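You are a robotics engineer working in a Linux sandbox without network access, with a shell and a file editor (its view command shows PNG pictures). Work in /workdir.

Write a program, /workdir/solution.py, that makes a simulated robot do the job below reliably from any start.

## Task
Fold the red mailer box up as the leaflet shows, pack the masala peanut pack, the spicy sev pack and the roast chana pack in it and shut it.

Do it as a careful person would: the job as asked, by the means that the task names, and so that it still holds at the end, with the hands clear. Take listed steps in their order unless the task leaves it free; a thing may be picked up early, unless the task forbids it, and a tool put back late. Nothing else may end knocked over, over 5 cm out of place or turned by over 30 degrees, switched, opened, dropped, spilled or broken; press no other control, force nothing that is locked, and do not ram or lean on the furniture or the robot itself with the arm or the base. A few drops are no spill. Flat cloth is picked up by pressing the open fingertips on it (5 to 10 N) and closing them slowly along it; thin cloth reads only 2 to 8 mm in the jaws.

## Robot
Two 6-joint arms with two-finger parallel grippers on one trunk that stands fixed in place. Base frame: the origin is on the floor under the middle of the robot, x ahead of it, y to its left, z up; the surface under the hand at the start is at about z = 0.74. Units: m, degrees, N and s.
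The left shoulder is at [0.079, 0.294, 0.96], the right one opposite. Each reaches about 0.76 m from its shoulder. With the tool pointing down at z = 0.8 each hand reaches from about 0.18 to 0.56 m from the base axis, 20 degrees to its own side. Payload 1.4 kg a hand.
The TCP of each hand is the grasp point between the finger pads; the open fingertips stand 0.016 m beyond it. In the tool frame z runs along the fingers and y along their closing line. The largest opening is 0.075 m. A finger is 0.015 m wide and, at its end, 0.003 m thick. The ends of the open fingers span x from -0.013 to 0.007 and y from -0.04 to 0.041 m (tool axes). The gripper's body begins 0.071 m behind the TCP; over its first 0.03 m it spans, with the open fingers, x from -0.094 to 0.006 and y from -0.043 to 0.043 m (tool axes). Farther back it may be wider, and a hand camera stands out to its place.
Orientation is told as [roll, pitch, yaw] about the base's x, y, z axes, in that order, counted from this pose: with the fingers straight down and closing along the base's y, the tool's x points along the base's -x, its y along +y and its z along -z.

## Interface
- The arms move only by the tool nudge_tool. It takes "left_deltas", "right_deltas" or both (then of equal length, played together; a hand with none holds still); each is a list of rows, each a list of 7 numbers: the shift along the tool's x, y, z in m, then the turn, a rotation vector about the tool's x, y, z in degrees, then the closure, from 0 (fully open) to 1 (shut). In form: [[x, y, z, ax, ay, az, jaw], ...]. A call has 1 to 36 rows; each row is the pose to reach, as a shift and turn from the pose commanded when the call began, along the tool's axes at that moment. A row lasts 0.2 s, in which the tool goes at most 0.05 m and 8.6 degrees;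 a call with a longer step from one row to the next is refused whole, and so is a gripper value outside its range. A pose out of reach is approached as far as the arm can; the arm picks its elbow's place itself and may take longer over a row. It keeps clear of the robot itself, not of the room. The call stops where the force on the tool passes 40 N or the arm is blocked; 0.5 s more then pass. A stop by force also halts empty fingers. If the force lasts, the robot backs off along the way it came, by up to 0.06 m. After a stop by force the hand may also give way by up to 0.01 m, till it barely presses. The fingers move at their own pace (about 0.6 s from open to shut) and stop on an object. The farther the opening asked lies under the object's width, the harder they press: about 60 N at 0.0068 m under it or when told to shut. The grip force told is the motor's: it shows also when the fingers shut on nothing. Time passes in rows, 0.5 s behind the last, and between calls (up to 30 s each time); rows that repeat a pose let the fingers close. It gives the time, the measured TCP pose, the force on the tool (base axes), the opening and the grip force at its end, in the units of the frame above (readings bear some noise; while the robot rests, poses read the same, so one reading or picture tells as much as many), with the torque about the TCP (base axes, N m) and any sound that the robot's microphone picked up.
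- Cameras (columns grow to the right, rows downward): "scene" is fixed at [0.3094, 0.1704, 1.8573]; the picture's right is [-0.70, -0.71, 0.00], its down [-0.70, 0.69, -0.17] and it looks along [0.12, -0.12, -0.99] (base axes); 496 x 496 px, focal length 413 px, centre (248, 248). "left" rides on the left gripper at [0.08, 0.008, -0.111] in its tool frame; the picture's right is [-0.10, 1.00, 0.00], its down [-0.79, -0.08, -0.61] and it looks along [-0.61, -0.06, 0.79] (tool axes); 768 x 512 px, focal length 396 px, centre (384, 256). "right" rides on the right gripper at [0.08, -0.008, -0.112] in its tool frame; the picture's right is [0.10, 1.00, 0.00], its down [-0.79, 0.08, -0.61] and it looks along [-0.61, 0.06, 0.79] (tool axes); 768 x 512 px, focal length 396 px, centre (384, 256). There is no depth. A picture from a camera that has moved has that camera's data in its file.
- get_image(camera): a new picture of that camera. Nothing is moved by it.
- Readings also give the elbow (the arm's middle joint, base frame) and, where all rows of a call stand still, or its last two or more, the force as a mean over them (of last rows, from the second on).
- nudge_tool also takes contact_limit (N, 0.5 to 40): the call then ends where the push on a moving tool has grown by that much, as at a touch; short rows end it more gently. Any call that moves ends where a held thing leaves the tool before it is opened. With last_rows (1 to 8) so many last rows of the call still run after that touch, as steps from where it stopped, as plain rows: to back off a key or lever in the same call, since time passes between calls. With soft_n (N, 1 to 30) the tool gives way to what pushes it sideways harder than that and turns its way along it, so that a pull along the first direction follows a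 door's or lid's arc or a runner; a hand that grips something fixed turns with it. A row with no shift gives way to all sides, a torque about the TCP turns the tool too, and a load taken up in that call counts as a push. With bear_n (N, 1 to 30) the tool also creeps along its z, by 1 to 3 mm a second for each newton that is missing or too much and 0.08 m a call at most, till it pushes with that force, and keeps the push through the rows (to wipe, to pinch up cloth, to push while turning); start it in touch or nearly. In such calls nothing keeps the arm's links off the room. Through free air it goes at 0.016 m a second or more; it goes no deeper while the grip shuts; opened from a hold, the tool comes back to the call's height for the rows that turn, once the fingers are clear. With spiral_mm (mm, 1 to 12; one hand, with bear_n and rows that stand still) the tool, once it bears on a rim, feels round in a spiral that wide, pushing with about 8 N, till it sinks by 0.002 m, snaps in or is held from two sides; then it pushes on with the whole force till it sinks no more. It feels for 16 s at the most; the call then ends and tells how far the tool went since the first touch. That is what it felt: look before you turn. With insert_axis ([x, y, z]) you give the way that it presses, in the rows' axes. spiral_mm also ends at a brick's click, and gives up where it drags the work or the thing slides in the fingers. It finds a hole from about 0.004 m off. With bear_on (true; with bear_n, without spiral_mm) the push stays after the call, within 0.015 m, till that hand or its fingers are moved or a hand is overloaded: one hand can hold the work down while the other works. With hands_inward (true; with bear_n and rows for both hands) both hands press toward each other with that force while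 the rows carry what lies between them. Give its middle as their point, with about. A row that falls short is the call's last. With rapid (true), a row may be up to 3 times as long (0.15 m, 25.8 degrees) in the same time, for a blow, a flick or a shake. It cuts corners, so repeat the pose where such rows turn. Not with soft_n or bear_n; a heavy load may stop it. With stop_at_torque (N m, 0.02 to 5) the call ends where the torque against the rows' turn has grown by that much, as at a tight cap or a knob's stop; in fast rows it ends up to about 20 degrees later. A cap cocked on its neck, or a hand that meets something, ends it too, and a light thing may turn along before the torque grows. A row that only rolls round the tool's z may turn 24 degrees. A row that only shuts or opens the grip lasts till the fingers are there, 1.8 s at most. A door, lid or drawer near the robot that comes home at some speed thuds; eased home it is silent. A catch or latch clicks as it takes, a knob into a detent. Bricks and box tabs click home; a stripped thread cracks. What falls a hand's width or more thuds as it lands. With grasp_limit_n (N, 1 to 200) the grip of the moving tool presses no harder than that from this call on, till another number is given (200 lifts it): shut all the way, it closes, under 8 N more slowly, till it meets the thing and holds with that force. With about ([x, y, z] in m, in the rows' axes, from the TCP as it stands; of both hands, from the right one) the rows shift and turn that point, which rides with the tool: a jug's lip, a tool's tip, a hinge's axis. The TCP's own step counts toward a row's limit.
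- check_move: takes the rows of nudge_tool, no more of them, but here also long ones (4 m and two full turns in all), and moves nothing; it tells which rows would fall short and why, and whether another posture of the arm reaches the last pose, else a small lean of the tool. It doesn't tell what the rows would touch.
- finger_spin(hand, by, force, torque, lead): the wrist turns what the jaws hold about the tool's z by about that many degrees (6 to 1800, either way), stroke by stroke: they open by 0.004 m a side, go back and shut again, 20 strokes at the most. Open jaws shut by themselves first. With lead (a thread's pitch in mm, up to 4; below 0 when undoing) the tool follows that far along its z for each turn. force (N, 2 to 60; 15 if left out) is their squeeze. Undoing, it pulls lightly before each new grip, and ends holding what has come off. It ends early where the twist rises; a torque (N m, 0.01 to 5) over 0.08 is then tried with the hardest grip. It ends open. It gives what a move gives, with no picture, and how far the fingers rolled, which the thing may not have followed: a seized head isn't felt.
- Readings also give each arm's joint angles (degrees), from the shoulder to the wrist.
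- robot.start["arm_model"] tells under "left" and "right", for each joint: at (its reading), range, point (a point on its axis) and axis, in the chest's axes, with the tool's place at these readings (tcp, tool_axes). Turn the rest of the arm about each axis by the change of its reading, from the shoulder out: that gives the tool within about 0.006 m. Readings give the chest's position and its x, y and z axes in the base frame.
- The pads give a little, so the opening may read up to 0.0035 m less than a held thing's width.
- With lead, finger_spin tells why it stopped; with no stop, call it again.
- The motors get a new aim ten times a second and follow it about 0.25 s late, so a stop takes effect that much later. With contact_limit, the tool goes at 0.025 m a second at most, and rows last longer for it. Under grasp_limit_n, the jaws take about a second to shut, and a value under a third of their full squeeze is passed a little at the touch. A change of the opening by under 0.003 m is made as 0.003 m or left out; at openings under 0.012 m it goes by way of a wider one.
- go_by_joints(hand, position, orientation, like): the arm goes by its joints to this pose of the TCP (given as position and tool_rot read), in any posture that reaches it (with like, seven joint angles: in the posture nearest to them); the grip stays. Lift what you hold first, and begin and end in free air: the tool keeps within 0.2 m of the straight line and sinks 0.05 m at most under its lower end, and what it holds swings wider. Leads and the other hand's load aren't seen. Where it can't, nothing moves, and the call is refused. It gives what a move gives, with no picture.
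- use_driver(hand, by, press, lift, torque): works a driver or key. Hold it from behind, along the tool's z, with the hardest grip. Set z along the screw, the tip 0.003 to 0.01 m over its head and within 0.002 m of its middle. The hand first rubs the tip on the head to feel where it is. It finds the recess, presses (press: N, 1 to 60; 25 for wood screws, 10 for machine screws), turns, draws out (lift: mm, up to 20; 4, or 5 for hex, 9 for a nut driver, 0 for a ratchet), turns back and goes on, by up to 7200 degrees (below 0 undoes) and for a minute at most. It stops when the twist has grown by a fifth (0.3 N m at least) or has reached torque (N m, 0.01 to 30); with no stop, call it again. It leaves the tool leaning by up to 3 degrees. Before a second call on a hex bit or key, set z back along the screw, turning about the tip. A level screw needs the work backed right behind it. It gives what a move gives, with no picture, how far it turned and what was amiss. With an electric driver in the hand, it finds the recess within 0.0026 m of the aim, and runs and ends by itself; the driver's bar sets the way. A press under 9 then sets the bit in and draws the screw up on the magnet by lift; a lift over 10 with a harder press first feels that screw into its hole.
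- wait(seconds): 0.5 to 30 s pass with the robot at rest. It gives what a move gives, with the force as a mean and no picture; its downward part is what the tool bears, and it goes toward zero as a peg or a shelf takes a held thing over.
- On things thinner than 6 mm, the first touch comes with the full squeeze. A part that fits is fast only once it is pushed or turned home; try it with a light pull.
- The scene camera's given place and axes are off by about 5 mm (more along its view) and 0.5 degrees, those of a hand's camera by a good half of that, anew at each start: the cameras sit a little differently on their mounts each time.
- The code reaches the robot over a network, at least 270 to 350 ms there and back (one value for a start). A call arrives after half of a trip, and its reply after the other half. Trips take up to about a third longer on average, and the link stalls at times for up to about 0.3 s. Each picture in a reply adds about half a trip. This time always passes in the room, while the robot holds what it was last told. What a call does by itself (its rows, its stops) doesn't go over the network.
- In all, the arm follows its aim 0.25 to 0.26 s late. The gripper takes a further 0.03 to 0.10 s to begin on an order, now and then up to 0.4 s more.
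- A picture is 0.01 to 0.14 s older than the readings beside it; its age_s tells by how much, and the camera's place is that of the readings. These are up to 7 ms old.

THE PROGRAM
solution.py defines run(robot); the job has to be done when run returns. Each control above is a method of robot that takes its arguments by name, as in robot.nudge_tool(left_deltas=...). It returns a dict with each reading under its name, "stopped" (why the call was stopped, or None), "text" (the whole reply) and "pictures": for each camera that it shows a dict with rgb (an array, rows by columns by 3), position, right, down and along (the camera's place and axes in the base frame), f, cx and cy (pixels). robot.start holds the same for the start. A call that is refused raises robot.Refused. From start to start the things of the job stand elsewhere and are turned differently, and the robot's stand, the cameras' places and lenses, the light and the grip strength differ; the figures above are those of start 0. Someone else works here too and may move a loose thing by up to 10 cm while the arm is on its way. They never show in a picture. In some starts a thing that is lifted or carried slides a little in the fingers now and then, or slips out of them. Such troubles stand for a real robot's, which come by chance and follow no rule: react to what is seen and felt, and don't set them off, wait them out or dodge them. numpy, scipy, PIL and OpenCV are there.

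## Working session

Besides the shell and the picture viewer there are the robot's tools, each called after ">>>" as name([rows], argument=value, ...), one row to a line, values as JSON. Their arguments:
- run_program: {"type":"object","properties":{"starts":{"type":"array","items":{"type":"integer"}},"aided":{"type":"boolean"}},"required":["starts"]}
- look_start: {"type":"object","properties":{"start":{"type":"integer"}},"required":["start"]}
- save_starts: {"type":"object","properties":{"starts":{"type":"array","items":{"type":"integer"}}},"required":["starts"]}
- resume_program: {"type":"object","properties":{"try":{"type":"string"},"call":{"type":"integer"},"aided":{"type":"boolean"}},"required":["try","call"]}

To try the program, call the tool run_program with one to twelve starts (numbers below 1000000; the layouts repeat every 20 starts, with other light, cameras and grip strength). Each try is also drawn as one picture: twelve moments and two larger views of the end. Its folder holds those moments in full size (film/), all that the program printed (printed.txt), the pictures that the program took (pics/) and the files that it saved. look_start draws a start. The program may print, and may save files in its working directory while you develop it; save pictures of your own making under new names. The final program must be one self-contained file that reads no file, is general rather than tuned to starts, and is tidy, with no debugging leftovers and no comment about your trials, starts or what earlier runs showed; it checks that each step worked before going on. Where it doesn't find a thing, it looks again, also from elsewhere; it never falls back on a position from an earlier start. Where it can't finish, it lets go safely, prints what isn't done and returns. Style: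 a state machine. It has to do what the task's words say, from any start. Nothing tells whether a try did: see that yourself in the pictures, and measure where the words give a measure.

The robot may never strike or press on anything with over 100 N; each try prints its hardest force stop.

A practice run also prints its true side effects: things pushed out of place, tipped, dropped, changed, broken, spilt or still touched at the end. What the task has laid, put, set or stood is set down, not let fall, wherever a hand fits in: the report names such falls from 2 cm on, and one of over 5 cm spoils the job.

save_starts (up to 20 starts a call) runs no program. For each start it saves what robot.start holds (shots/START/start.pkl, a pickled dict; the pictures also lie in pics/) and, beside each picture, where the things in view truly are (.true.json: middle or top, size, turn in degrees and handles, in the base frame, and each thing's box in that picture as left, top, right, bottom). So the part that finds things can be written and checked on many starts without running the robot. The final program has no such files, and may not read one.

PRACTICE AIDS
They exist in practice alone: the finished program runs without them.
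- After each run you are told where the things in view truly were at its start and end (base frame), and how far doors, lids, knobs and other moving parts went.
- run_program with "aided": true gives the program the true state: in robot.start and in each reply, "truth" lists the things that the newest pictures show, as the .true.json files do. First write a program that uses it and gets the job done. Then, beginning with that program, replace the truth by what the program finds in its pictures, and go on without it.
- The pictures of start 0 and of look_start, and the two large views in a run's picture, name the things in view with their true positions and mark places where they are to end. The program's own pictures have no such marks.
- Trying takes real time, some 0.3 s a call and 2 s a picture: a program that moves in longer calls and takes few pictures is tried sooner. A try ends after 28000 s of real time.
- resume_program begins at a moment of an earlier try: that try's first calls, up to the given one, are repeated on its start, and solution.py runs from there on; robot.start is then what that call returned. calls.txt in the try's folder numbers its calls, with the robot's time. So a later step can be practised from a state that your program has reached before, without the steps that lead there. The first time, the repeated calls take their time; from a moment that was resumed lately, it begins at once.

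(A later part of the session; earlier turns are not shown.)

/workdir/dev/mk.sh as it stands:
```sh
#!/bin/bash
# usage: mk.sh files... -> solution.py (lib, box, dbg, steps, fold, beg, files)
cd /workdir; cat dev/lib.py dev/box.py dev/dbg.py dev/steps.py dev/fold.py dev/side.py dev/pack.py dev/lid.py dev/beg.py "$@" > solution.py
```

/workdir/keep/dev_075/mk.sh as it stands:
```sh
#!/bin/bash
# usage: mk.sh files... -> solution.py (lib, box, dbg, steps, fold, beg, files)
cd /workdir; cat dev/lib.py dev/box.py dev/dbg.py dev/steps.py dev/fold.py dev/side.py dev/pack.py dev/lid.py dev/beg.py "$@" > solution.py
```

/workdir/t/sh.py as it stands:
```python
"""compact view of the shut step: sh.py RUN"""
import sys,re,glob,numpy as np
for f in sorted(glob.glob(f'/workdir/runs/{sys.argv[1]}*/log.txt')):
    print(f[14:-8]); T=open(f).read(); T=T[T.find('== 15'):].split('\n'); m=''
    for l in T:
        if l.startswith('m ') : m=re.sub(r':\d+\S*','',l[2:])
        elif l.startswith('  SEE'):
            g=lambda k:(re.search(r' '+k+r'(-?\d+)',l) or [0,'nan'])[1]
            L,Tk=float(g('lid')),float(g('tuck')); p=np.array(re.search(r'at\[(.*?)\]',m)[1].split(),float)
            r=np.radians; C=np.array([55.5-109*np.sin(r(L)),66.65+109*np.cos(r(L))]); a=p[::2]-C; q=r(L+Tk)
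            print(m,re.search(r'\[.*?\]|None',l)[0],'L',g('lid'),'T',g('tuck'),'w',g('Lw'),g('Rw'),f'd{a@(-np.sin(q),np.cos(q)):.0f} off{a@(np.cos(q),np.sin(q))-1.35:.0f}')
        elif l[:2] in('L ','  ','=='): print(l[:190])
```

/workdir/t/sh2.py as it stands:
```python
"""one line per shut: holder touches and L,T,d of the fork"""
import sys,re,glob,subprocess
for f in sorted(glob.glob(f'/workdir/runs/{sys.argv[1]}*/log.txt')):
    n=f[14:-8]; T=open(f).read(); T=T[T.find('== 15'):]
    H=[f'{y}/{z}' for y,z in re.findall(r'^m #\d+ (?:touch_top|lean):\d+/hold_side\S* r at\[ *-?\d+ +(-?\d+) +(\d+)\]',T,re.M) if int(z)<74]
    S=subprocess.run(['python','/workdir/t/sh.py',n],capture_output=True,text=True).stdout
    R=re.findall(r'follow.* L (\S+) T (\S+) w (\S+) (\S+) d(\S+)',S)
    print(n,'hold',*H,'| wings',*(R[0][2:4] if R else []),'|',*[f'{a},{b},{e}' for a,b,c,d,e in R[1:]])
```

>>> run_program(starts=[40,41,42,43,49,50,51,52], aided=true)

```text
start 40: the program ran to its end; ended at 1013 s after 546 calls; force stops 0; side effects: none; picture: runs/111_start40/film.png
truly, at the start (base frame, m): red mailer box middle [0.423, 0.196, 0.741], turned -102.0 degrees; masala peanut pack middle [0.353, -0.226, 0.757], turned -77.0 degrees; red mailer box inside top [0.427, 0.195, 0.743], turned -102.0 degrees; spicy sev pack middle [0.426, -0.205, 0.757], turned -74.0 degrees; roast chana pack middle [0.499, -0.184, 0.757], turned -71.0 degrees; red mailer box front wall middle [0.337, 0.214, 0.741], turned to 0.0 degrees (shut 90.0, open 0.0); red mailer box right front ear middle [0.314, 0.101, 0.741], turned to -0.0 degrees (shut 90.0, open 0.0); red mailer box right outer wall middle [0.398, 0.073, 0.741], turned to -0.0 degrees (shut 90.0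, open 0.0); red mailer box left front ear middle [0.361, 0.326, 0.741], turned to -0.0 degrees (shut 90.0, open 0.0); red mailer box right wall top middle [0.391, 0.037, 0.741], turned to 0.0 degrees (shut 90.0, open 0.0); red mailer box back wall middle [0.511, 0.178, 0.741], turned to -0.0 degrees (shut 90.0, open 0.0); red mailer box left outer wall middle [0.449, 0.319, 0.741], turned to -0.0 degrees (shut 90.0, open 0.0); red mailer box right back ear middle [0.486, 0.066, 0.741], turned to 0.0 degrees (shut 90.0, open 0.0); red mailer box right inner wall middle [0.384, 0.003, 0.741], turned to 0.0 degrees (shut 90.0, open 0.0); red mailer box left wall top middle [0.456, 0.355, 0.741], turned to 0.0 degrees (shut 90.0, open 0.0); red mailer box left back ear middle [0.533, 0.291, 0.741], turned to 0.0 degrees (shut 90.0, open 0.0)
truly, at the end (base frame, m): red mailer box middle [0.41, 0.068, 0.741], turned -65.0 degrees; pack tray middle [0.428, -0.203, 0.747], turned -74.0 degrees; red mailer box right wall top middle [0.449, -0.013, 0.807], turned to 81.6 degrees (shut 90.0, open 0.0); red mailer box right outer wall middle [0.45, -0.016, 0.774], turned to 89.6 degrees (shut 90.0, open 0.0); red mailer box right inner wall middle [0.447, -0.01, 0.776], turned to 97.7 degrees (shut 90.0, open 0.0); red mailer box right lid wing middle [0.445, -0.004, 0.78], turned to 94.8 degrees (shut 90.0, open 0.0); red mailer box front wall middle [0.359, 0.044, 0.774], turned to 89.2 degrees (shut 90.0, open 0.0); red mailer box tuck flap middle [0.362, 0.046, 0.773], turned to 88.4 degrees (shut 90.0, open 0.0); red mailer box left wall top middle [0.372, 0.15, 0.807], turned to 83.3 degrees (shut 90.0, open 0.0); red mailer box lid middle [0.411, 0.069, 0.804], turned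 to 91.2 degrees (shut 90.0, open 0.0); red mailer box left outer wall middle [0.371, 0.153, 0.774], turned to 89.6 degrees (shut 90.0, open 0.0); red mailer box left inner wall middle [0.374, 0.147, 0.775], turned to 96.0 degrees (shut 90.0, open 0.0); red mailer box left lid wing middle [0.377, 0.143, 0.78], turned to 89.8 degrees (shut 90.0, open 0.0); red mailer box back wall middle [0.461, 0.092, 0.774], turned to 91.1 degrees (shut 90.0, open 0.0)
truly, parts that move: red mailer box front wall turns from 90 (shut) to 0 (open) degrees: 0 at the start, 0 to 160.9 on the way, 89.2 at the end; red mailer box right front ear turns from 90 (shut) to 0 (open) degrees: -0 at the start, -76.8 to 162.3 on the way, 89.5 at the end; red mailer box right outer wall turns from 90 (shut) to 0 (open) degrees: -0 at the start, -0 to 90.4 on the way, 89.6 at the end; red mailer box left front ear turns from 90 (shut) to 0 (open) degrees: -0 at the start, -76.8 to 162.4 on the way, 89.5 at the end; red mailer box right wall top turns from 90 (shut) to 0 (open) degrees: 0 at the start, 0 to 98.6 on the way, 81.6 at the end; red mailer box back wall turns from 90 (shut) to 0 (open) degrees: -0 at the start, -0 to 160.1 on the way, 91.1 at the end; red mailer box left outer wall turns from 90 (shut) to 0 (open) degrees: -0 at the start, -0 to 90.4 on the way, 89.6 at the end; red mailer box right back ear turns from 90 (shut) to 0 (open) degrees: 0 at the start, -74.5 to 169.1 on the way, 89.5 at the end
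Trouble while trying to pack the spicy sev pack: the spicy sev pack is not between the fingers
The box is folded, packed and shut.

start 41: the program ran to its end; ended at 942 s after 521 calls; force stops 0; side effects: none; picture: runs/111_start41/film.png
truly, at the start (base frame, m): red mailer box middle [0.403, 0.151, 0.741], turned -103.0 degrees; masala peanut pack middle [0.361, -0.157, 0.757], turned -99.0 degrees; red mailer box inside top [0.407, 0.151, 0.743], turned -103.0 degrees; spicy sev pack middle [0.436, -0.165, 0.757], turned -96.0 degrees; roast chana pack middle [0.512, -0.173, 0.757], turned -93.0 degrees; red mailer box front wall middle [0.317, 0.171, 0.741], turned to 0.0 degrees (shut 90.0, open 0.0); red mailer box right front ear middle [0.292, 0.059, 0.741], turned to -0.0 degrees (shut 90.0, open 0.0); red mailer box right outer wall middle [0.375, 0.029, 0.741], turned to -0.0 degrees (shut 90.0, open 0.0); red mailer box right wall top middle [0.367, -0.006, 0.741], turned to 0.0 degrees (shut 90.0, open 0.0); red mailer box right inner wall middle [0.36, -0.041, 0.741], turned to 0.0 degrees (shut 90.0, open 0.0); red mailer box left front ear middle [0.343, 0.283, 0.741], turned to -0.0 degrees (shut 90.0, open 0.0); pack tray middle [0.436, -0.165, 0.747], turned -96.0 degrees; red mailer box right back ear middle [0.463, 0.02, 0.741], turned to 0.0 degrees (shut 90.0, open 0.0); red mailer box back wall middle [0.49, 0.132, 0.741], turned to -0.0 degrees (shut 90.0, open 0.0); red mailer box left outer wall middle [0.431, 0.274, 0.741], turned to -0.0 degrees (shut 90.0, open 0.0); red mailer box left wall top middle [0.439, 0.309, 0.741], turned to 0.0 degrees (shut 90.0, open 0.0)
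truly, at the end (base frame, m): red mailer box middle [0.412, 0.063, 0.741], turned -62.0 degrees; pack tray middle [0.436, -0.165, 0.747], turned -96.0 degrees; red mailer box right wall top middle [0.455, -0.017, 0.807], turned to 81.5 degrees (shut 90.0, open 0.0); red mailer box right outer wall middle [0.456, -0.02, 0.774], turned to 89.6 degrees (shut 90.0, open 0.0); red mailer box right inner wall middle [0.453, -0.013, 0.776], turned to 97.8 degrees (shut 90.0, open 0.0); red mailer box right lid wing middle [0.451, -0.008, 0.78], turned to 93.4 degrees (shut 90.0, open 0.0); red mailer box front wall middle [0.362, 0.036, 0.774], turned to 89.3 degrees (shut 90.0, open 0.0); red mailer box tuck flap middle [0.365, 0.037, 0.773], turned to 88.4 degrees (shut 90.0, open 0.0); red mailer box lid middle [0.413, 0.063, 0.804], turned to 91.2 degrees (shut 90.0, open 0.0); red mailer box left wall top middle [0.37, 0.142, 0.807], turned to 80.1 degrees (shut 90.0, open 0.0); red mailer box left outer wall middle [0.368, 0.145, 0.774], turned to 89.7 degrees (shut 90.0, open 0.0); red mailer box left inner wall middle [0.372, 0.139, 0.776], turned to 99.2 degrees (shut 90.0, open 0.0); red mailer box left lid wing middle [0.375, 0.135, 0.78], turned to 91.7 degrees (shut 90.0, open 0.0); red mailer box back wall middle [0.462, 0.089, 0.774], turned to 91.1 degrees (shut 90.0, open 0.0)
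truly, parts that move: red mailer box front wall turns from 90 (shut) to 0 (open) degrees: 0 at the start, -0.2 to 149.5 on the way, 89.3 at the end; red mailer box right front ear turns from 90 (shut) to 0 (open) degrees: -0 at the start, -35.7 to 160.6 on the way, 89.5 at the end; red mailer box right outer wall turns from 90 (shut) to 0 (open) degrees: -0 at the start, -0 to 90.4 on the way, 89.6 at the end; red mailer box right wall top turns from 90 (shut) to 0 (open) degrees: 0 at the start, 0 to 98.7 on the way, 81.5 at the end; red mailer box right inner wall turns from 90 (shut) to 0 (open) degrees: 0 at the start, 0 to 111.5 on the way, 97.8 at the end; red mailer box left front ear turns from 90 (shut) to 0 (open) degrees: -0 at the start, -35.7 to 169.4 on the way, 89.5 at the end; red mailer box right back ear turns from 90 (shut) to 0 (open) degrees: 0 at the start, -75.8 to 172 on the way, 89.5 at the end; red mailer box back wall turns from 90 (shut) to 0 (open) degrees: -0 at the start, -0 to 160.7 on the way, 91.1 at the end
The box is folded, packed and shut.

start 42: the program ran to its end; ended at 945 s after 498 calls; force stops 0; side effects: none; picture: runs/111_start42/film.png
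truly, at the start (base frame, m): red mailer box middle [0.372, 0.15, 0.741], turned -62.0 degrees; masala peanut pack middle [0.359, -0.179, 0.757], turned -78.0 degrees; red mailer box inside top [0.376, 0.152, 0.743], turned -62.0 degrees; spicy sev pack middle [0.433, -0.159, 0.757], turned -75.0 degrees; roast chana pack middle [0.506, -0.139, 0.757], turned -72.0 degrees; red mailer box front wall middle [0.294, 0.109, 0.741], turned to 0.0 degrees (shut 90.0, open 0.0); red mailer box left front ear middle [0.241, 0.211, 0.741], turned to -0.0 degrees (shut 90.0, open 0.0); red mailer box left outer wall middle [0.314, 0.262, 0.741], turned to -0.0 degrees (shut 90.0, open 0.0); red mailer box left wall top middle [0.297, 0.294, 0.741], turned to 0.0 degrees (shut 90.0, open 0.0); red mailer box right front ear middle [0.348, 0.008, 0.741], turned to -0.0 degrees (shut 90.0, open 0.0); red mailer box back wall middle [0.451, 0.192, 0.741], turned to -0.0 degrees (shut 90.0, open 0.0); pack tray middle [0.433, -0.159, 0.747], turned -75.0 degrees; red mailer box right outer wall middle [0.431, 0.039, 0.741], turned to -0.0 degrees (shut 90.0, open 0.0); red mailer box left back ear middle [0.396, 0.293, 0.741], turned to 0.0 degrees (shut 90.0, open 0.0); red mailer box left inner wall middle [0.281, 0.325, 0.741], turned to 0.0 degrees (shut 90.0, open 0.0); red mailer box right wall top middle [0.448, 0.007, 0.741], turned to 0.0 degrees (shut 90.0, open 0.0)
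truly, at the end (base frame, m): red mailer box middle [0.398, 0.064, 0.741], turned -65.0 degrees; pack tray middle [0.433, -0.159, 0.747], turned -75.0 degrees; red mailer box right wall top middle [0.435, -0.017, 0.807], turned to 87.5 degrees (shut 90.0, open 0.0); red mailer box right outer wall middle [0.437, -0.02, 0.774], turned to 89.6 degrees (shut 90.0, open 0.0); red mailer box right lid wing middle [0.432, -0.009, 0.78], turned to 92.2 degrees (shut 90.0, open 0.0); red mailer box right inner wall middle [0.434, -0.014, 0.775], turned to 91.8 degrees (shut 90.0, open 0.0); red mailer box front wall middle [0.346, 0.041, 0.774], turned to 89.2 degrees (shut 90.0, open 0.0); red mailer box tuck flap middle [0.349, 0.042, 0.773], turned to 88.4 degrees (shut 90.0, open 0.0); red mailer box lid middle [0.398, 0.065, 0.804], turned to 91.2 degrees (shut 90.0, open 0.0); red mailer box left wall top middle [0.36, 0.146, 0.807], turned to 82.2 degrees (shut 90.0, open 0.0); red mailer box left outer wall middle [0.358, 0.149, 0.774], turned to 89.6 degrees (shut 90.0, open 0.0); red mailer box left inner wall middle [0.361, 0.143, 0.775], turned to 97.1 degrees (shut 90.0, open 0.0); red mailer box left lid wing middle [0.364, 0.139, 0.78], turned to 90.0 degrees (shut 90.0, open 0.0); red mailer box back wall middle [0.448, 0.088, 0.774], turned to 91.1 degrees (shut 90.0, open 0.0)
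truly, parts that move: red mailer box front wall turns from 90 (shut) to 0 (open) degrees: 0 at the start, 0 to 160.8 on the way, 89.2 at the end; red mailer box left front ear turns from 90 (shut) to 0 (open) degrees: -0 at the start, -76.3 to 163.2 on the way, 89.5 at the end; red mailer box left outer wall turns from 90 (shut) to 0 (open) degrees: -0 at the start, -0 to 90.4 on the way, 89.6 at the end; red mailer box left wall top turns from 90 (shut) to 0 (open) degrees: 0 at the start, -0.1 to 98.2 on the way, 82.2 at the end; red mailer box right front ear turns from 90 (shut) to 0 (open) degrees: -0 at the start, -76.3 to 167.5 on the way, 89.5 at the end; red mailer box back wall turns from 90 (shut) to 0 (open) degrees: -0 at the start, -0 to 160.4 on the way, 91.1 at the end; red mailer box right outer wall turns from 90 (shut) to 0 (open) degrees: -0 at the start, -0 to 90.4 on the way, 89.6 at the end; red mailer box left back ear turns from 90 (shut) to 0 (open) degrees: 0 at the start, -75.1 to 166.4 on the way, 89.5 at the end
The box is folded, packed and shut.

start 43: the program ran to its end; ended at 913 s after 501 calls; force stops 0; side effects: none; picture: runs/111_start43/film.png
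truly, at the start (base frame, m): red mailer box middle [0.425, 0.205, 0.741], turned -116.0 degrees; masala peanut pack middle [0.392, -0.229, 0.757], turned -66.0 degrees; red mailer box inside top [0.429, 0.204, 0.743], turned -116.0 degrees; spicy sev pack middle [0.46, -0.194, 0.757], turned -63.0 degrees; roast chana pack middle [0.527, -0.16, 0.757], turned -60.0 degrees; red mailer box right front ear middle [0.297, 0.139, 0.741], turned to -0.0 degrees (shut 90.0, open 0.0); red mailer box right outer wall middle [0.371, 0.092, 0.741], turned to -0.0 degrees (shut 90.0, open 0.0); red mailer box right wall top middle [0.356, 0.059, 0.741], turned to 0.0 degrees (shut 90.0, open 0.0); red mailer box front wall middle [0.345, 0.244, 0.741], turned to 0.0 degrees (shut 90.0, open 0.0); red mailer box right inner wall middle [0.341, 0.027, 0.741], turned to 0.0 degrees (shut 90.0, open 0.0); red mailer box right back ear middle [0.455, 0.064, 0.741], turned to 0.0 degrees (shut 90.0, open 0.0); red mailer box back wall middle [0.506, 0.167, 0.741], turned to -0.0 degrees (shut 90.0, open 0.0); red mailer box left front ear middle [0.396, 0.347, 0.741], turned to -0.0 degrees (shut 90.0, open 0.0); red mailer box left outer wall middle [0.48, 0.319, 0.741], turned to -0.0 degrees (shut 90.0, open 0.0); red mailer box right lid wing middle [0.539, 0.034, 0.741], turned to 0.0 degrees (shut 90.0, open 0.0); red mailer box left back ear middle [0.554, 0.271, 0.741], turned to 0.0 degrees (shut 90.0, open 0.0)
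truly, at the end (base frame, m): red mailer box middle [0.408, 0.071, 0.741], turned -65.0 degrees; pack tray middle [0.46, -0.194, 0.747], turned -63.0 degrees; red mailer box right wall top middle [0.446, -0.011, 0.807], turned to 86.6 degrees (shut 90.0, open 0.0); red mailer box right outer wall middle [0.448, -0.014, 0.774], turned to 89.6 degrees (shut 90.0, open 0.0); red mailer box right inner wall middle [0.445, -0.007, 0.775], turned to 92.8 degrees (shut 90.0, open 0.0); red mailer box right lid wing middle [0.443, -0.001, 0.78], turned to 95.0 degrees (shut 90.0, open 0.0); red mailer box front wall middle [0.357, 0.047, 0.774], turned to 89.4 degrees (shut 90.0, open 0.0); red mailer box tuck flap middle [0.359, 0.048, 0.773], turned to 88.2 degrees (shut 90.0, open 0.0); red mailer box left wall top middle [0.37, 0.152, 0.807], turned to 83.0 degrees (shut 90.0, open 0.0); red mailer box lid middle [0.409, 0.071, 0.804], turned to 91.4 degrees (shut 90.0, open 0.0); red mailer box left outer wall middle [0.368, 0.155, 0.774], turned to 89.6 degrees (shut 90.0, open 0.0); red mailer box left inner wall middle [0.371, 0.149, 0.775], turned to 96.3 degrees (shut 90.0, open 0.0); red mailer box left lid wing middle [0.375, 0.145, 0.78], turned to 91.8 degrees (shut 90.0, open 0.0); red mailer box back wall middle [0.459, 0.095, 0.774], turned to 90.9 degrees (shut 90.0, open 0.0)
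truly, parts that move: red mailer box right front ear turns from 90 (shut) to 0 (open) degrees: -0 at the start, -46.3 to 165 on the way, 89.5 at the end; red mailer box right outer wall turns from 90 (shut) to 0 (open) degrees: -0 at the start, -0 to 90.4 on the way, 89.6 at the end; red mailer box right wall top turns from 90 (shut) to 0 (open) degrees: 0 at the start, 0 to 99.2 on the way, 86.6 at the end; red mailer box front wall turns from 90 (shut) to 0 (open) degrees: 0 at the start, 0 to 152.2 on the way, 89.4 at the end; red mailer box right inner wall turns from 90 (shut) to 0 (open) degrees: 0 at the start, 0 to 107.8 on the way, 92.8 at the end; red mailer box right back ear turns from 90 (shut) to 0 (open) degrees: 0 at the start, -75.1 to 170.3 on the way, 89.5 at the end; red mailer box back wall turns from 90 (shut) to 0 (open) degrees: -0 at the start, -0 to 160.5 on the way, 90.9 at the end; red mailer box left front ear turns from 90 (shut) to 0 (open) degrees: -0 at the start, -46.3 to 163 on the way, 89.5 at the end
The box is folded, packed and shut.

start 49: the program ran to its end; ended at 955 s after 516 calls; force stops 0; side effects: none; picture: runs/111_start49/film.png
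truly, at the start (base frame, m): red mailer box middle [0.394, 0.195, 0.741], turned -77.0 degrees; masala peanut pack middle [0.349, -0.173, 0.757], turned -79.0 degrees; red mailer box inside top [0.398, 0.196, 0.743], turned -77.0 degrees; spicy sev pack middle [0.422, -0.155, 0.757], turned -76.0 degrees; roast chana pack middle [0.496, -0.136, 0.757], turned -73.0 degrees; pack tray middle [0.422, -0.155, 0.747], turned -76.0 degrees; red mailer box front wall middle [0.307, 0.176, 0.741], turned to 0.0 degrees (shut 90.0, open 0.0); red mailer box right front ear middle [0.334, 0.064, 0.741], turned to -0.0 degrees (shut 90.0, open 0.0); red mailer box right inner wall middle [0.437, 0.003, 0.741], turned to 0.0 degrees (shut 90.0, open 0.0); red mailer box left front ear middle [0.283, 0.288, 0.741], turned to -0.0 degrees (shut 90.0, open 0.0); red mailer box right outer wall middle [0.422, 0.072, 0.741], turned to -0.0 degrees (shut 90.0, open 0.0); red mailer box right wall top middle [0.43, 0.037, 0.741], turned to 0.0 degrees (shut 90.0, open 0.0); red mailer box left outer wall middle [0.366, 0.318, 0.741], turned to -0.0 degrees (shut 90.0, open 0.0); red mailer box back wall middle [0.481, 0.215, 0.741], turned to -0.0 degrees (shut 90.0, open 0.0); red mailer box right back ear middle [0.505, 0.102, 0.741], turned to 0.0 degrees (shut 90.0, open 0.0); red mailer box left wall top middle [0.358, 0.353, 0.741], turned to 0.0 degrees (shut 90.0, open 0.0)
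truly, at the end (base frame, m): red mailer box middle [0.401, 0.059, 0.741], turned -65.0 degrees; pack tray middle [0.425, -0.153, 0.747], turned -76.0 degrees; red mailer box right wall top middle [0.439, -0.022, 0.807], turned to 79.9 degrees (shut 90.0, open 0.0); red mailer box right outer wall middle [0.441, -0.025, 0.774], turned to 89.7 degrees (shut 90.0, open 0.0); red mailer box right inner wall middle [0.438, -0.019, 0.776], turned to 99.3 degrees (shut 90.0, open 0.0); red mailer box front wall middle [0.35, 0.035, 0.774], turned to 89.2 degrees (shut 90.0, open 0.0); red mailer box tuck flap middle [0.352, 0.037, 0.773], turned to 88.4 degrees (shut 90.0, open 0.0); red mailer box lid middle [0.401, 0.06, 0.804], turned to 91.2 degrees (shut 90.0, open 0.0); red mailer box left wall top middle [0.363, 0.141, 0.807], turned to 81.1 degrees (shut 90.0, open 0.0); red mailer box left outer wall middle [0.361, 0.144, 0.774], turned to 89.6 degrees (shut 90.0, open 0.0); red mailer box left inner wall middle [0.364, 0.138, 0.776], turned to 98.2 degrees (shut 90.0, open 0.0); red mailer box left lid wing middle [0.367, 0.134, 0.78], turned to 90.9 degrees (shut 90.0, open 0.0); red mailer box back wall middle [0.452, 0.083, 0.774], turned to 91.1 degrees (shut 90.0, open 0.0)
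truly, parts that move: red mailer box front wall turns from 90 (shut) to 0 (open) degrees: 0 at the start, -0.2 to 150.8 on the way, 89.2 at the end; red mailer box right front ear turns from 90 (shut) to 0 (open) degrees: -0 at the start, -40.8 to 162.7 on the way, 89.5 at the end; red mailer box right inner wall turns from 90 (shut) to 0 (open) degrees: 0 at the start, 0 to 108.4 on the way, 99.3 at the end; red mailer box left front ear turns from 90 (shut) to 0 (open) degrees: -0 at the start, -40.8 to 165.1 on the way, 89.5 at the end; red mailer box right outer wall turns from 90 (shut) to 0 (open) degrees: -0 at the start, -0 to 90.4 on the way, 89.7 at the end; red mailer box right wall top turns from 90 (shut) to 0 (open) degrees: 0 at the start, 0 to 98.3 on the way, 79.9 at the end; red mailer box left outer wall turns from 90 (shut) to 0 (open) degrees: -0 at the start, -0 to 90.4 on the way, 89.6 at the end; red mailer box back wall turns from 90 (shut) to 0 (open) degrees: -0 at the start, -0 to 160.8 on the way, 91.1 at the end
Trouble while trying to pack the spicy sev pack: the spicy sev pack is not between the fingers
The box is folded, packed and shut.

start 50: the program ran to its end; ended at 951 s after 520 calls; force stops 0; side effects: none; picture: runs/111_start50/film.png
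truly, at the start (base frame, m): red mailer box middle [0.404, 0.214, 0.741], turned -123.0 degrees; masala peanut pack middle [0.332, -0.206, 0.757], turned -82.0 degrees; red mailer box inside top [0.407, 0.212, 0.743], turned -123.0 degrees; spicy sev pack middle [0.407, -0.191, 0.757], turned -79.0 degrees; roast chana pack middle [0.481, -0.176, 0.757], turned -76.0 degrees; red mailer box right front ear middle [0.267, 0.166, 0.741], turned to -0.0 degrees (shut 90.0, open 0.0); red mailer box right outer wall middle [0.335, 0.108, 0.741], turned to -0.0 degrees (shut 90.0, open 0.0); red mailer box right wall top middle [0.315, 0.078, 0.741], turned to 0.0 degrees (shut 90.0, open 0.0); red mailer box right inner wall middle [0.296, 0.049, 0.741], turned to 0.0 degrees (shut 90.0, open 0.0); red mailer box front wall middle [0.329, 0.262, 0.741], turned to 0.0 degrees (shut 90.0, open 0.0); red mailer box right back ear middle [0.414, 0.07, 0.741], turned to 0.0 degrees (shut 90.0, open 0.0); red mailer box back wall middle [0.478, 0.165, 0.741], turned to -0.0 degrees (shut 90.0, open 0.0); red mailer box left front ear middle [0.393, 0.358, 0.741], turned to -0.0 degrees (shut 90.0, open 0.0); red mailer box right lid wing middle [0.493, 0.029, 0.741], turned to 0.0 degrees (shut 90.0, open 0.0); red mailer box left outer wall middle [0.472, 0.319, 0.741], turned to -0.0 degrees (shut 90.0, open 0.0); red mailer box lid middle [0.551, 0.117, 0.741], turned to -0.0 degrees (shut 90.0, open 0.0)
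truly, at the end (base frame, m): red mailer box middle [0.406, 0.059, 0.741], turned -65.0 degrees; pack tray middle [0.407, -0.191, 0.747], turned -78.0 degrees; red mailer box right wall top middle [0.444, -0.023, 0.807], turned to 85.9 degrees (shut 90.0, open 0.0); red mailer box right outer wall middle [0.446, -0.026, 0.774], turned to 89.6 degrees (shut 90.0, open 0.0); red mailer box right inner wall middle [0.443, -0.02, 0.775], turned to 93.4 degrees (shut 90.0, open 0.0); red mailer box right lid wing middle [0.441, -0.014, 0.78], turned to 92.8 degrees (shut 90.0, open 0.0); red mailer box front wall middle [0.355, 0.035, 0.774], turned to 89.2 degrees (shut 90.0, open 0.0); red mailer box tuck flap middle [0.358, 0.036, 0.773], turned to 88.4 degrees (shut 90.0, open 0.0); red mailer box lid middle [0.407, 0.059, 0.804], turned to 91.2 degrees (shut 90.0, open 0.0); red mailer box left wall top middle [0.369, 0.14, 0.807], turned to 82.3 degrees (shut 90.0, open 0.0); red mailer box left outer wall middle [0.367, 0.143, 0.774], turned to 89.6 degrees (shut 90.0, open 0.0); red mailer box left inner wall middle [0.37, 0.137, 0.775], turned to 97.0 degrees (shut 90.0, open 0.0); red mailer box left lid wing middle [0.373, 0.133, 0.78], turned to 91.1 degrees (shut 90.0, open 0.0); red mailer box back wall middle [0.457, 0.082, 0.774], turned to 91.1 degrees (shut 90.0, open 0.0)
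truly, parts that move: red mailer box right front ear turns from 90 (shut) to 0 (open) degrees: -0 at the start, -49.2 to 167.2 on the way, 89.5 at the end; red mailer box right outer wall turns from 90 (shut) to 0 (open) degrees: -0 at the start, -0 to 90.4 on the way, 89.6 at the end; red mailer box right wall top turns from 90 (shut) to 0 (open) degrees: 0 at the start, 0 to 98.3 on the way, 85.9 at the end; red mailer box right inner wall turns from 90 (shut) to 0 (open) degrees: 0 at the start, 0 to 111.1 on the way, 93.4 at the end; red mailer box front wall turns from 90 (shut) to 0 (open) degrees: 0 at the start, -0.1 to 153.5 on the way, 89.2 at the end; red mailer box right back ear turns from 90 (shut) to 0 (open) degrees: 0 at the start, -73.5 to 168.5 on the way, 89.5 at the end; red mailer box back wall turns from 90 (shut) to 0 (open) degrees: -0 at the start, -0 to 159.9 on the way, 91.1 at the end; red mailer box left front ear turns from 90 (shut) to 0 (open) degrees: -0 at the start, -49.2 to 160.6 on the way, 89.5 at the end
The box is folded, packed and shut.

start 51: the program ran to its end; ended at 893 s after 501 calls; force stops 0; side effects: none; picture: runs/111_start51/film.png
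truly, at the start (base frame, m): red mailer box middle [0.419, 0.224, 0.741], turned -64.0 degrees; masala peanut pack middle [0.362, -0.146, 0.757], turned -105.0 degrees; red mailer box inside top [0.423, 0.226, 0.743], turned -64.0 degrees; spicy sev pack middle [0.436, -0.162, 0.757], turned -102.0 degrees; roast chana pack middle [0.51, -0.178, 0.757], turned -99.0 degrees; red mailer box front wall middle [0.34, 0.185, 0.741], turned to 0.0 degrees (shut 90.0, open 0.0); red mailer box right front ear middle [0.391, 0.082, 0.741], turned to -0.0 degrees (shut 90.0, open 0.0); red mailer box left front ear middle [0.29, 0.288, 0.741], turned to -0.0 degrees (shut 90.0, open 0.0); red mailer box right outer wall middle [0.475, 0.111, 0.741], turned to -0.0 degrees (shut 90.0, open 0.0); red mailer box left outer wall middle [0.364, 0.337, 0.741], turned to -0.0 degrees (shut 90.0, open 0.0); red mailer box right wall top middle [0.491, 0.079, 0.741], turned to 0.0 degrees (shut 90.0, open 0.0); red mailer box left wall top middle [0.348, 0.369, 0.741], turned to 0.0 degrees (shut 90.0, open 0.0); red mailer box back wall middle [0.499, 0.263, 0.741], turned to -0.0 degrees (shut 90.0, open 0.0); red mailer box right inner wall middle [0.506, 0.047, 0.741], turned to 0.0 degrees (shut 90.0, open 0.0); red mailer box right back ear middle [0.549, 0.159, 0.741], turned to 0.0 degrees (shut 90.0, open 0.0); red mailer box left inner wall middle [0.332, 0.401, 0.741], turned to 0.0 degrees (shut 90.0, open 0.0)
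truly, at the end (base frame, m): red mailer box middle [0.415, 0.062, 0.741], turned -66.0 degrees; pack tray middle [0.436, -0.162, 0.747], turned -102.0 degrees; red mailer box right wall top middle [0.453, -0.02, 0.807], turned to 85.4 degrees (shut 90.0, open 0.0); red mailer box right outer wall middle [0.454, -0.023, 0.774], turned to 89.6 degrees (shut 90.0, open 0.0); red mailer box right lid wing middle [0.45, -0.012, 0.78], turned to 91.6 degrees (shut 90.0, open 0.0); red mailer box right inner wall middle [0.451, -0.017, 0.775], turned to 93.9 degrees (shut 90.0, open 0.0); red mailer box front wall middle [0.364, 0.038, 0.774], turned to 89.2 degrees (shut 90.0, open 0.0); red mailer box tuck flap middle [0.366, 0.039, 0.773], turned to 88.4 degrees (shut 90.0, open 0.0); red mailer box left wall top middle [0.378, 0.144, 0.807], turned to 82.4 degrees (shut 90.0, open 0.0); red mailer box lid middle [0.416, 0.062, 0.804], turned to 91.2 degrees (shut 90.0, open 0.0); red mailer box left outer wall middle [0.377, 0.147, 0.774], turned to 89.6 degrees (shut 90.0, open 0.0); red mailer box left inner wall middle [0.38, 0.14, 0.775], turned to 96.9 degrees (shut 90.0, open 0.0); red mailer box left lid wing middle [0.383, 0.137, 0.78], turned to 89.1 degrees (shut 90.0, open 0.0); red mailer box back wall middle [0.466, 0.085, 0.774], turned to 91.1 degrees (shut 90.0, open 0.0)
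truly, parts that move: red mailer box front wall turns from 90 (shut) to 0 (open) degrees: 0 at the start, 0 to 160.8 on the way, 89.2 at the end; red mailer box right front ear turns from 90 (shut) to 0 (open) degrees: -0 at the start, -76.4 to 164.6 on the way, 89.5 at the end; red mailer box left front ear turns from 90 (shut) to 0 (open) degrees: -0 at the start, -76.4 to 162 on the way, 89.5 at the end; red mailer box right outer wall turns from 90 (shut) to 0 (open) degrees: -0 at the start, -0 to 90.4 on the way, 89.6 at the end; red mailer box left outer wall turns from 90 (shut) to 0 (open) degrees: -0 at the start, -0 to 90.4 on the way, 89.6 at the end; red mailer box right wall top turns from 90 (shut) to 0 (open) degrees: 0 at the start, 0 to 98.4 on the way, 85.4 at the end; red mailer box left wall top turns from 90 (shut) to 0 (open) degrees: 0 at the start, 0 to 98 on the way, 82.4 at the end; red mailer box back wall turns from 90 (shut) to 0 (open) degrees: -0 at the start, -0 to 160.1 on the way, 91.1 at the end
The box is folded, packed and shut.

start 52: the program ran to its end; ended at 1002 s after 543 calls; force stops 0; side effects: none; picture: runs/111_start52/film.png
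truly, at the start (base frame, m): red mailer box middle [0.399, 0.177, 0.741], turned -77.0 degrees; masala peanut pack middle [0.327, -0.138, 0.757], turned -100.0 degrees; red mailer box inside top [0.403, 0.178, 0.743], turned -77.0 degrees; spicy sev pack middle [0.403, -0.147, 0.757], turned -97.0 degrees; roast chana pack middle [0.478, -0.157, 0.757], turned -94.0 degrees; red mailer box front wall middle [0.313, 0.156, 0.741], turned to 0.0 degrees (shut 90.0, open 0.0); red mailer box left front ear middle [0.287, 0.268, 0.741], turned to -0.0 degrees (shut 90.0, open 0.0); pack tray middle [0.403, -0.147, 0.747], turned -97.0 degrees; red mailer box left outer wall middle [0.37, 0.299, 0.741], turned to -0.0 degrees (shut 90.0, open 0.0); red mailer box right front ear middle [0.34, 0.045, 0.741], turned to -0.0 degrees (shut 90.0, open 0.0); red mailer box left wall top middle [0.362, 0.334, 0.741], turned to 0.0 degrees (shut 90.0, open 0.0); red mailer box right inner wall middle [0.445, -0.015, 0.741], turned to 0.0 degrees (shut 90.0, open 0.0); red mailer box back wall middle [0.486, 0.198, 0.741], turned to -0.0 degrees (shut 90.0, open 0.0); red mailer box right wall top middle [0.436, 0.019, 0.741], turned to 0.0 degrees (shut 90.0, open 0.0); red mailer box left back ear middle [0.458, 0.309, 0.741], turned to 0.0 degrees (shut 90.0, open 0.0); red mailer box right outer wall middle [0.428, 0.054, 0.741], turned to -0.0 degrees (shut 90.0, open 0.0)
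truly, at the end (base frame, m): red mailer box middle [0.397, 0.07, 0.741], turned -65.0 degrees; pack tray middle [0.405, -0.147, 0.747], turned -97.0 degrees; red mailer box right wall top middle [0.435, -0.012, 0.807], turned to 81.1 degrees (shut 90.0, open 0.0); red mailer box right outer wall middle [0.437, -0.015, 0.774], turned to 89.6 degrees (shut 90.0, open 0.0); red mailer box right inner wall middle [0.434, -0.008, 0.776], turned to 98.1 degrees (shut 90.0, open 0.0); red mailer box front wall middle [0.345, 0.046, 0.774], turned to 89.3 degrees (shut 90.0, open 0.0); red mailer box tuck flap middle [0.348, 0.047, 0.773], turned to 88.4 degrees (shut 90.0, open 0.0); red mailer box left wall top middle [0.358, 0.152, 0.807], turned to 84.1 degrees (shut 90.0, open 0.0); red mailer box lid middle [0.397, 0.07, 0.804], turned to 91.2 degrees (shut 90.0, open 0.0); red mailer box left outer wall middle [0.357, 0.155, 0.774], turned to 89.6 degrees (shut 90.0, open 0.0); red mailer box left inner wall middle [0.36, 0.148, 0.775], turned to 95.2 degrees (shut 90.0, open 0.0); red mailer box back wall middle [0.447, 0.094, 0.774], turned to 91.1 degrees (shut 90.0, open 0.0)
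truly, parts that move: red mailer box front wall turns from 90 (shut) to 0 (open) degrees: 0 at the start, 0 to 153.4 on the way, 89.3 at the end; red mailer box left front ear turns from 90 (shut) to 0 (open) degrees: -0 at the start, -49.1 to 166 on the way, 89.5 at the end; red mailer box left outer wall turns from 90 (shut) to 0 (open) degrees: -0 at the start, -0 to 90.4 on the way, 89.6 at the end; red mailer box right front ear turns from 90 (shut) to 0 (open) degrees: -0 at the start, -49.1 to 165 on the way, 89.5 at the end; red mailer box left wall top turns from 90 (shut) to 0 (open) degrees: 0 at the start, -0.1 to 97.8 on the way, 84.1 at the end; red mailer box right inner wall turns from 90 (shut) to 0 (open) degrees: 0 at the start, 0 to 111.7 on the way, 98.1 at the end; red mailer box back wall turns from 90 (shut) to 0 (open) degrees: -0 at the start, -0 to 161.2 on the way, 91.1 at the end; red mailer box right wall top turns from 90 (shut) to 0 (open) degrees: 0 at the start, 0 to 98.6 on the way, 81.1 at the end
Trouble while trying to pack the spicy sev pack: the spicy sev pack is not between the fingers
The box is folded, packed and shut.
```

```bash
cd /workdir; python t/sum.py 111; python t/sh2.py 111 | cut -c1-330
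```

```text
111_start40 OK 0 1 2 3 4 5 6 7 8 8 9 10 11 12 13 B 13 14 15 
   pack the spicy sev pack: the spicy sev pack is not between the fingers
111_start41 OK plain
111_start42 OK plain
111_start43 OK plain
111_start49 OK 0 1 2 3 4 5 6 7 8 9 10 11 12 13 B 13 14 15 
   pack the spicy sev pack: the spicy sev pack is not between the fingers
111_start50 OK plain
111_start51 OK plain #109Rfe-23(-38)
111_start52 OK 0 1 2 3 4 5 6 7 8 9 10 11 12 13 B 13 14 15 
   pack the spicy sev pack: the spicy sev pack is not between the fingers
111_start40 hold -96/66 -93/67 -95/65 -98/63 | wings 90 95 | -38,64,42 -23,66,50 -8,68,49 7,64,48 18,80,45 27,91,40 34,103,39 39,113,39 41,121,42 42,121,40 43,121,42 50,122,41 54,123,42 61,122,39 63,121,39
111_start41 hold -96/66 -94/67 -97/65 -99/62 | wings 92 93 | -36,66,43 -21,66,47 -7,68,50 8,67,46 19,81,43 27,94,39 33,107,38 40,116,36 43,123,38 50,125,39 49,124,41 55,124,40 56,124,40 62,124,39 63,123,38
111_start42 hold -95/67 -92/66 -95/65 -97/63 | wings 91 92 | -42,65,49 -41,65,39 -40,65,39 -40,65,42 -25,66,58 -23,68,50 -7,66,48 7,65,48 18,80,45 25,93,44 32,105,41 38,113,39 44,116,38 50,121,41 56,122,40 59,124,42 61,124,41 62,123,40
111_start43 hold -96/68 -94/68 -96/65 -97/63 | wings 92 95 | -37,63,40 -22,64,49 -8,66,49 8,64,46 19,78,44 27,92,40 33,104,38 38,114,39 42,120,40 42,120,41 50,121,41 56,121,39 62,123,39 63,123,38
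111_start49 hold -96/67 -93/67 -95/65 -97/63 | wings 91 92 | -41,69,39 -24,71,53 -6,69,49 8,70,48 17,83,46 26,93,42 33,105,38 38,114,38 45,117,36 52,119,38 58,119,38 64,123,36 64,123,37 64,123,37
111_start50 hold -96/66 -94/66 -96/65 -98/63 | wings 93 93 | -41,65,43 -24,66,52 -9,66,51 7,65,49 18,79,47 25,90,45 32,104,41 38,113,40 43,115,40 51,119,41 57,120,40 62,122,40 63,122,40 62,122,40
111_start51 hold -97/67 -93/67 -95/65 -97/63 | wings 89 92 | -37,64,40 -22,64,50 -8,65,49 6,64,48 17,79,47 25,90,43 32,102,40 38,112,40 41,117,41 42,117,42 50,120,41 55,121,41 60,124,41 61,123,41
111_start52 hold -96/66 -94/66 -95/65 -97/63 | wings 97 93 | -38,70,43 -21,73,48 -6,72,46 9,71,44 19,83,42 25,94,40 33,105,38 38,114,38 45,115,36 56,115,33 63,115,31 68,115,30 69,115,30
```

```bash
cd /workdir; ls; wc -l src/*.py; cat t/mk.sh; diff -r src keep/src_111 && echo same
```

```text
dev
keep
last
pics
runs
shots
solution.py
src
start0
t
  321 src/a_arms.py
   80 src/b_box.py
  472 src/c_see.py
  934 src/d_job.py
 1807 total
#!/bin/bash
# mk.sh "dict(last=3, resume=('076_start0',4), peek={'flick':'hand'})" [extra.py] -> solution.py with hooks;  mk.sh final -> without
cd /workdir; cat src/*.py > solution.py
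if [ "$1" != final ]; then
  printf "\n\nCFG=%s\nJOB0=%d\n" "${1:-{\}}" $(cat src/[abc]*.py | wc -l) >> solution.py
  [ -n "$2" ] && cat "$2" >> solution.py
  cat t/hook.py >> solution.py
fi
python -c "compile(open('solution.py').read(),'s','exec')"
python t/smoke.py
same
```

```bash
cd /workdir; for s in 40 49 52; do echo == $s; grep -n -i "between the fingers" -B6 -A6 runs/111_start$s/log.txt | cut -c1-200; done
```

```text
== 40
400-== 13 pack the spicy sev pack #415 t808 real1182
401-s #416 park:114/pack:758 r at[-194 -221  206] e[1 0 1] w75
402-s #418 find_pack:689/pick:697 r at[-100 -250   22] e[0 2 0] w75
403-s #420 pick:699/pack:759 r at[-101 -252   93] e[-3  0  0] w64
404-m #422 pick:705/pack:759 r at[ -98 -252   26] e[ 1 -1 18] w64
405-j #423 pick:706/pack:759 r (0, 16) w0.0
406:  PRINT Trouble while trying to pack the spicy sev pack: the spicy sev pack is not between the fingers
407-== 99 back off #423 t825 real1194
408-j #425 back_off:162 l (75.0,) w74.7
409-j #427 back_off:162 r (15,) w15.0
410-m #428 back_off:166 l at[140 365 250] e[0 0 1] w75
411-m #429 back_off:166 r at[ -97 -269  196] e[ 2  2 -4] w15
412-s #430 park:114/inspect:117 l at[141 345 204] e[ 0  1 -1] w75
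== 49
371-== 13 pack the spicy sev pack #387 t752 real1101
372-s #388 park:114/pack:758 r at[-176 -214  206] e[ 1 -1  1] w75
373-s #390 find_pack:689/pick:697 r at[ -71 -195   22] e[0 0 0] w75
374-s #392 pick:699/pack:759 r at[ -72 -199   93] e[-1 -2  1] w64
375-m #394 pick:705/pack:759 r at[ -69 -199   25] e[ 2 -2 18] w64
376-j #395 pick:706/pack:759 r (0, 16) w0.0
377:  PRINT Trouble while trying to pack the spicy sev pack: the spicy sev pack is not between the fingers
378-== 99 back off #395 t769 real1111
379-j #397 back_off:162 l (75.0,) w75.0
380-j #399 back_off:162 r (15,) w15.0
381-m #400 back_off:166 l at[153 377 251] e[ 0 -2  0] w75
382-m #401 back_off:166 r at[ -72 -217  197] e[-1  1 -3] w15
383-s #402 park:114/inspect:117 l at[154 356 205] e[0 0 0] w75
== 52
388-== 13 pack the spicy sev pack #409 t793 real1177
389-s #410 park:114/pack:758 r at[-190 -222  207] e[2 0 2] w75
390-s #413 find_pack:689/pick:697 r at[ -89 -196   23] e[-2 -1  1] w75
391-s #415 pick:699/pack:759 r at[ -86 -194   96] e[ 2 -1  3] w64
392-m #417 pick:705/pack:759 r at[ -86 -194   26] e[ 2 -1 17] w64
393-j #418 pick:706/pack:759 r (0, 16) w0.0
394:  PRINT Trouble while trying to pack the spicy sev pack: the spicy sev pack is not between the fingers
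395-== 99 back off #418 t810 real1188
396-j #420 back_off:162 l (75.0,) w74.6
397-j #422 back_off:162 r (15,) w15.1
398-m #423 back_off:166 l at[147 364 246] e[ 0 -1 -4] w75
399-m #424 back_off:166 r at[ -96 -205  196] e[ 0  1 -4] w15
400-s #425 park:114/inspect:117 l at[146 344 205] e[-1  1  0] w75
```

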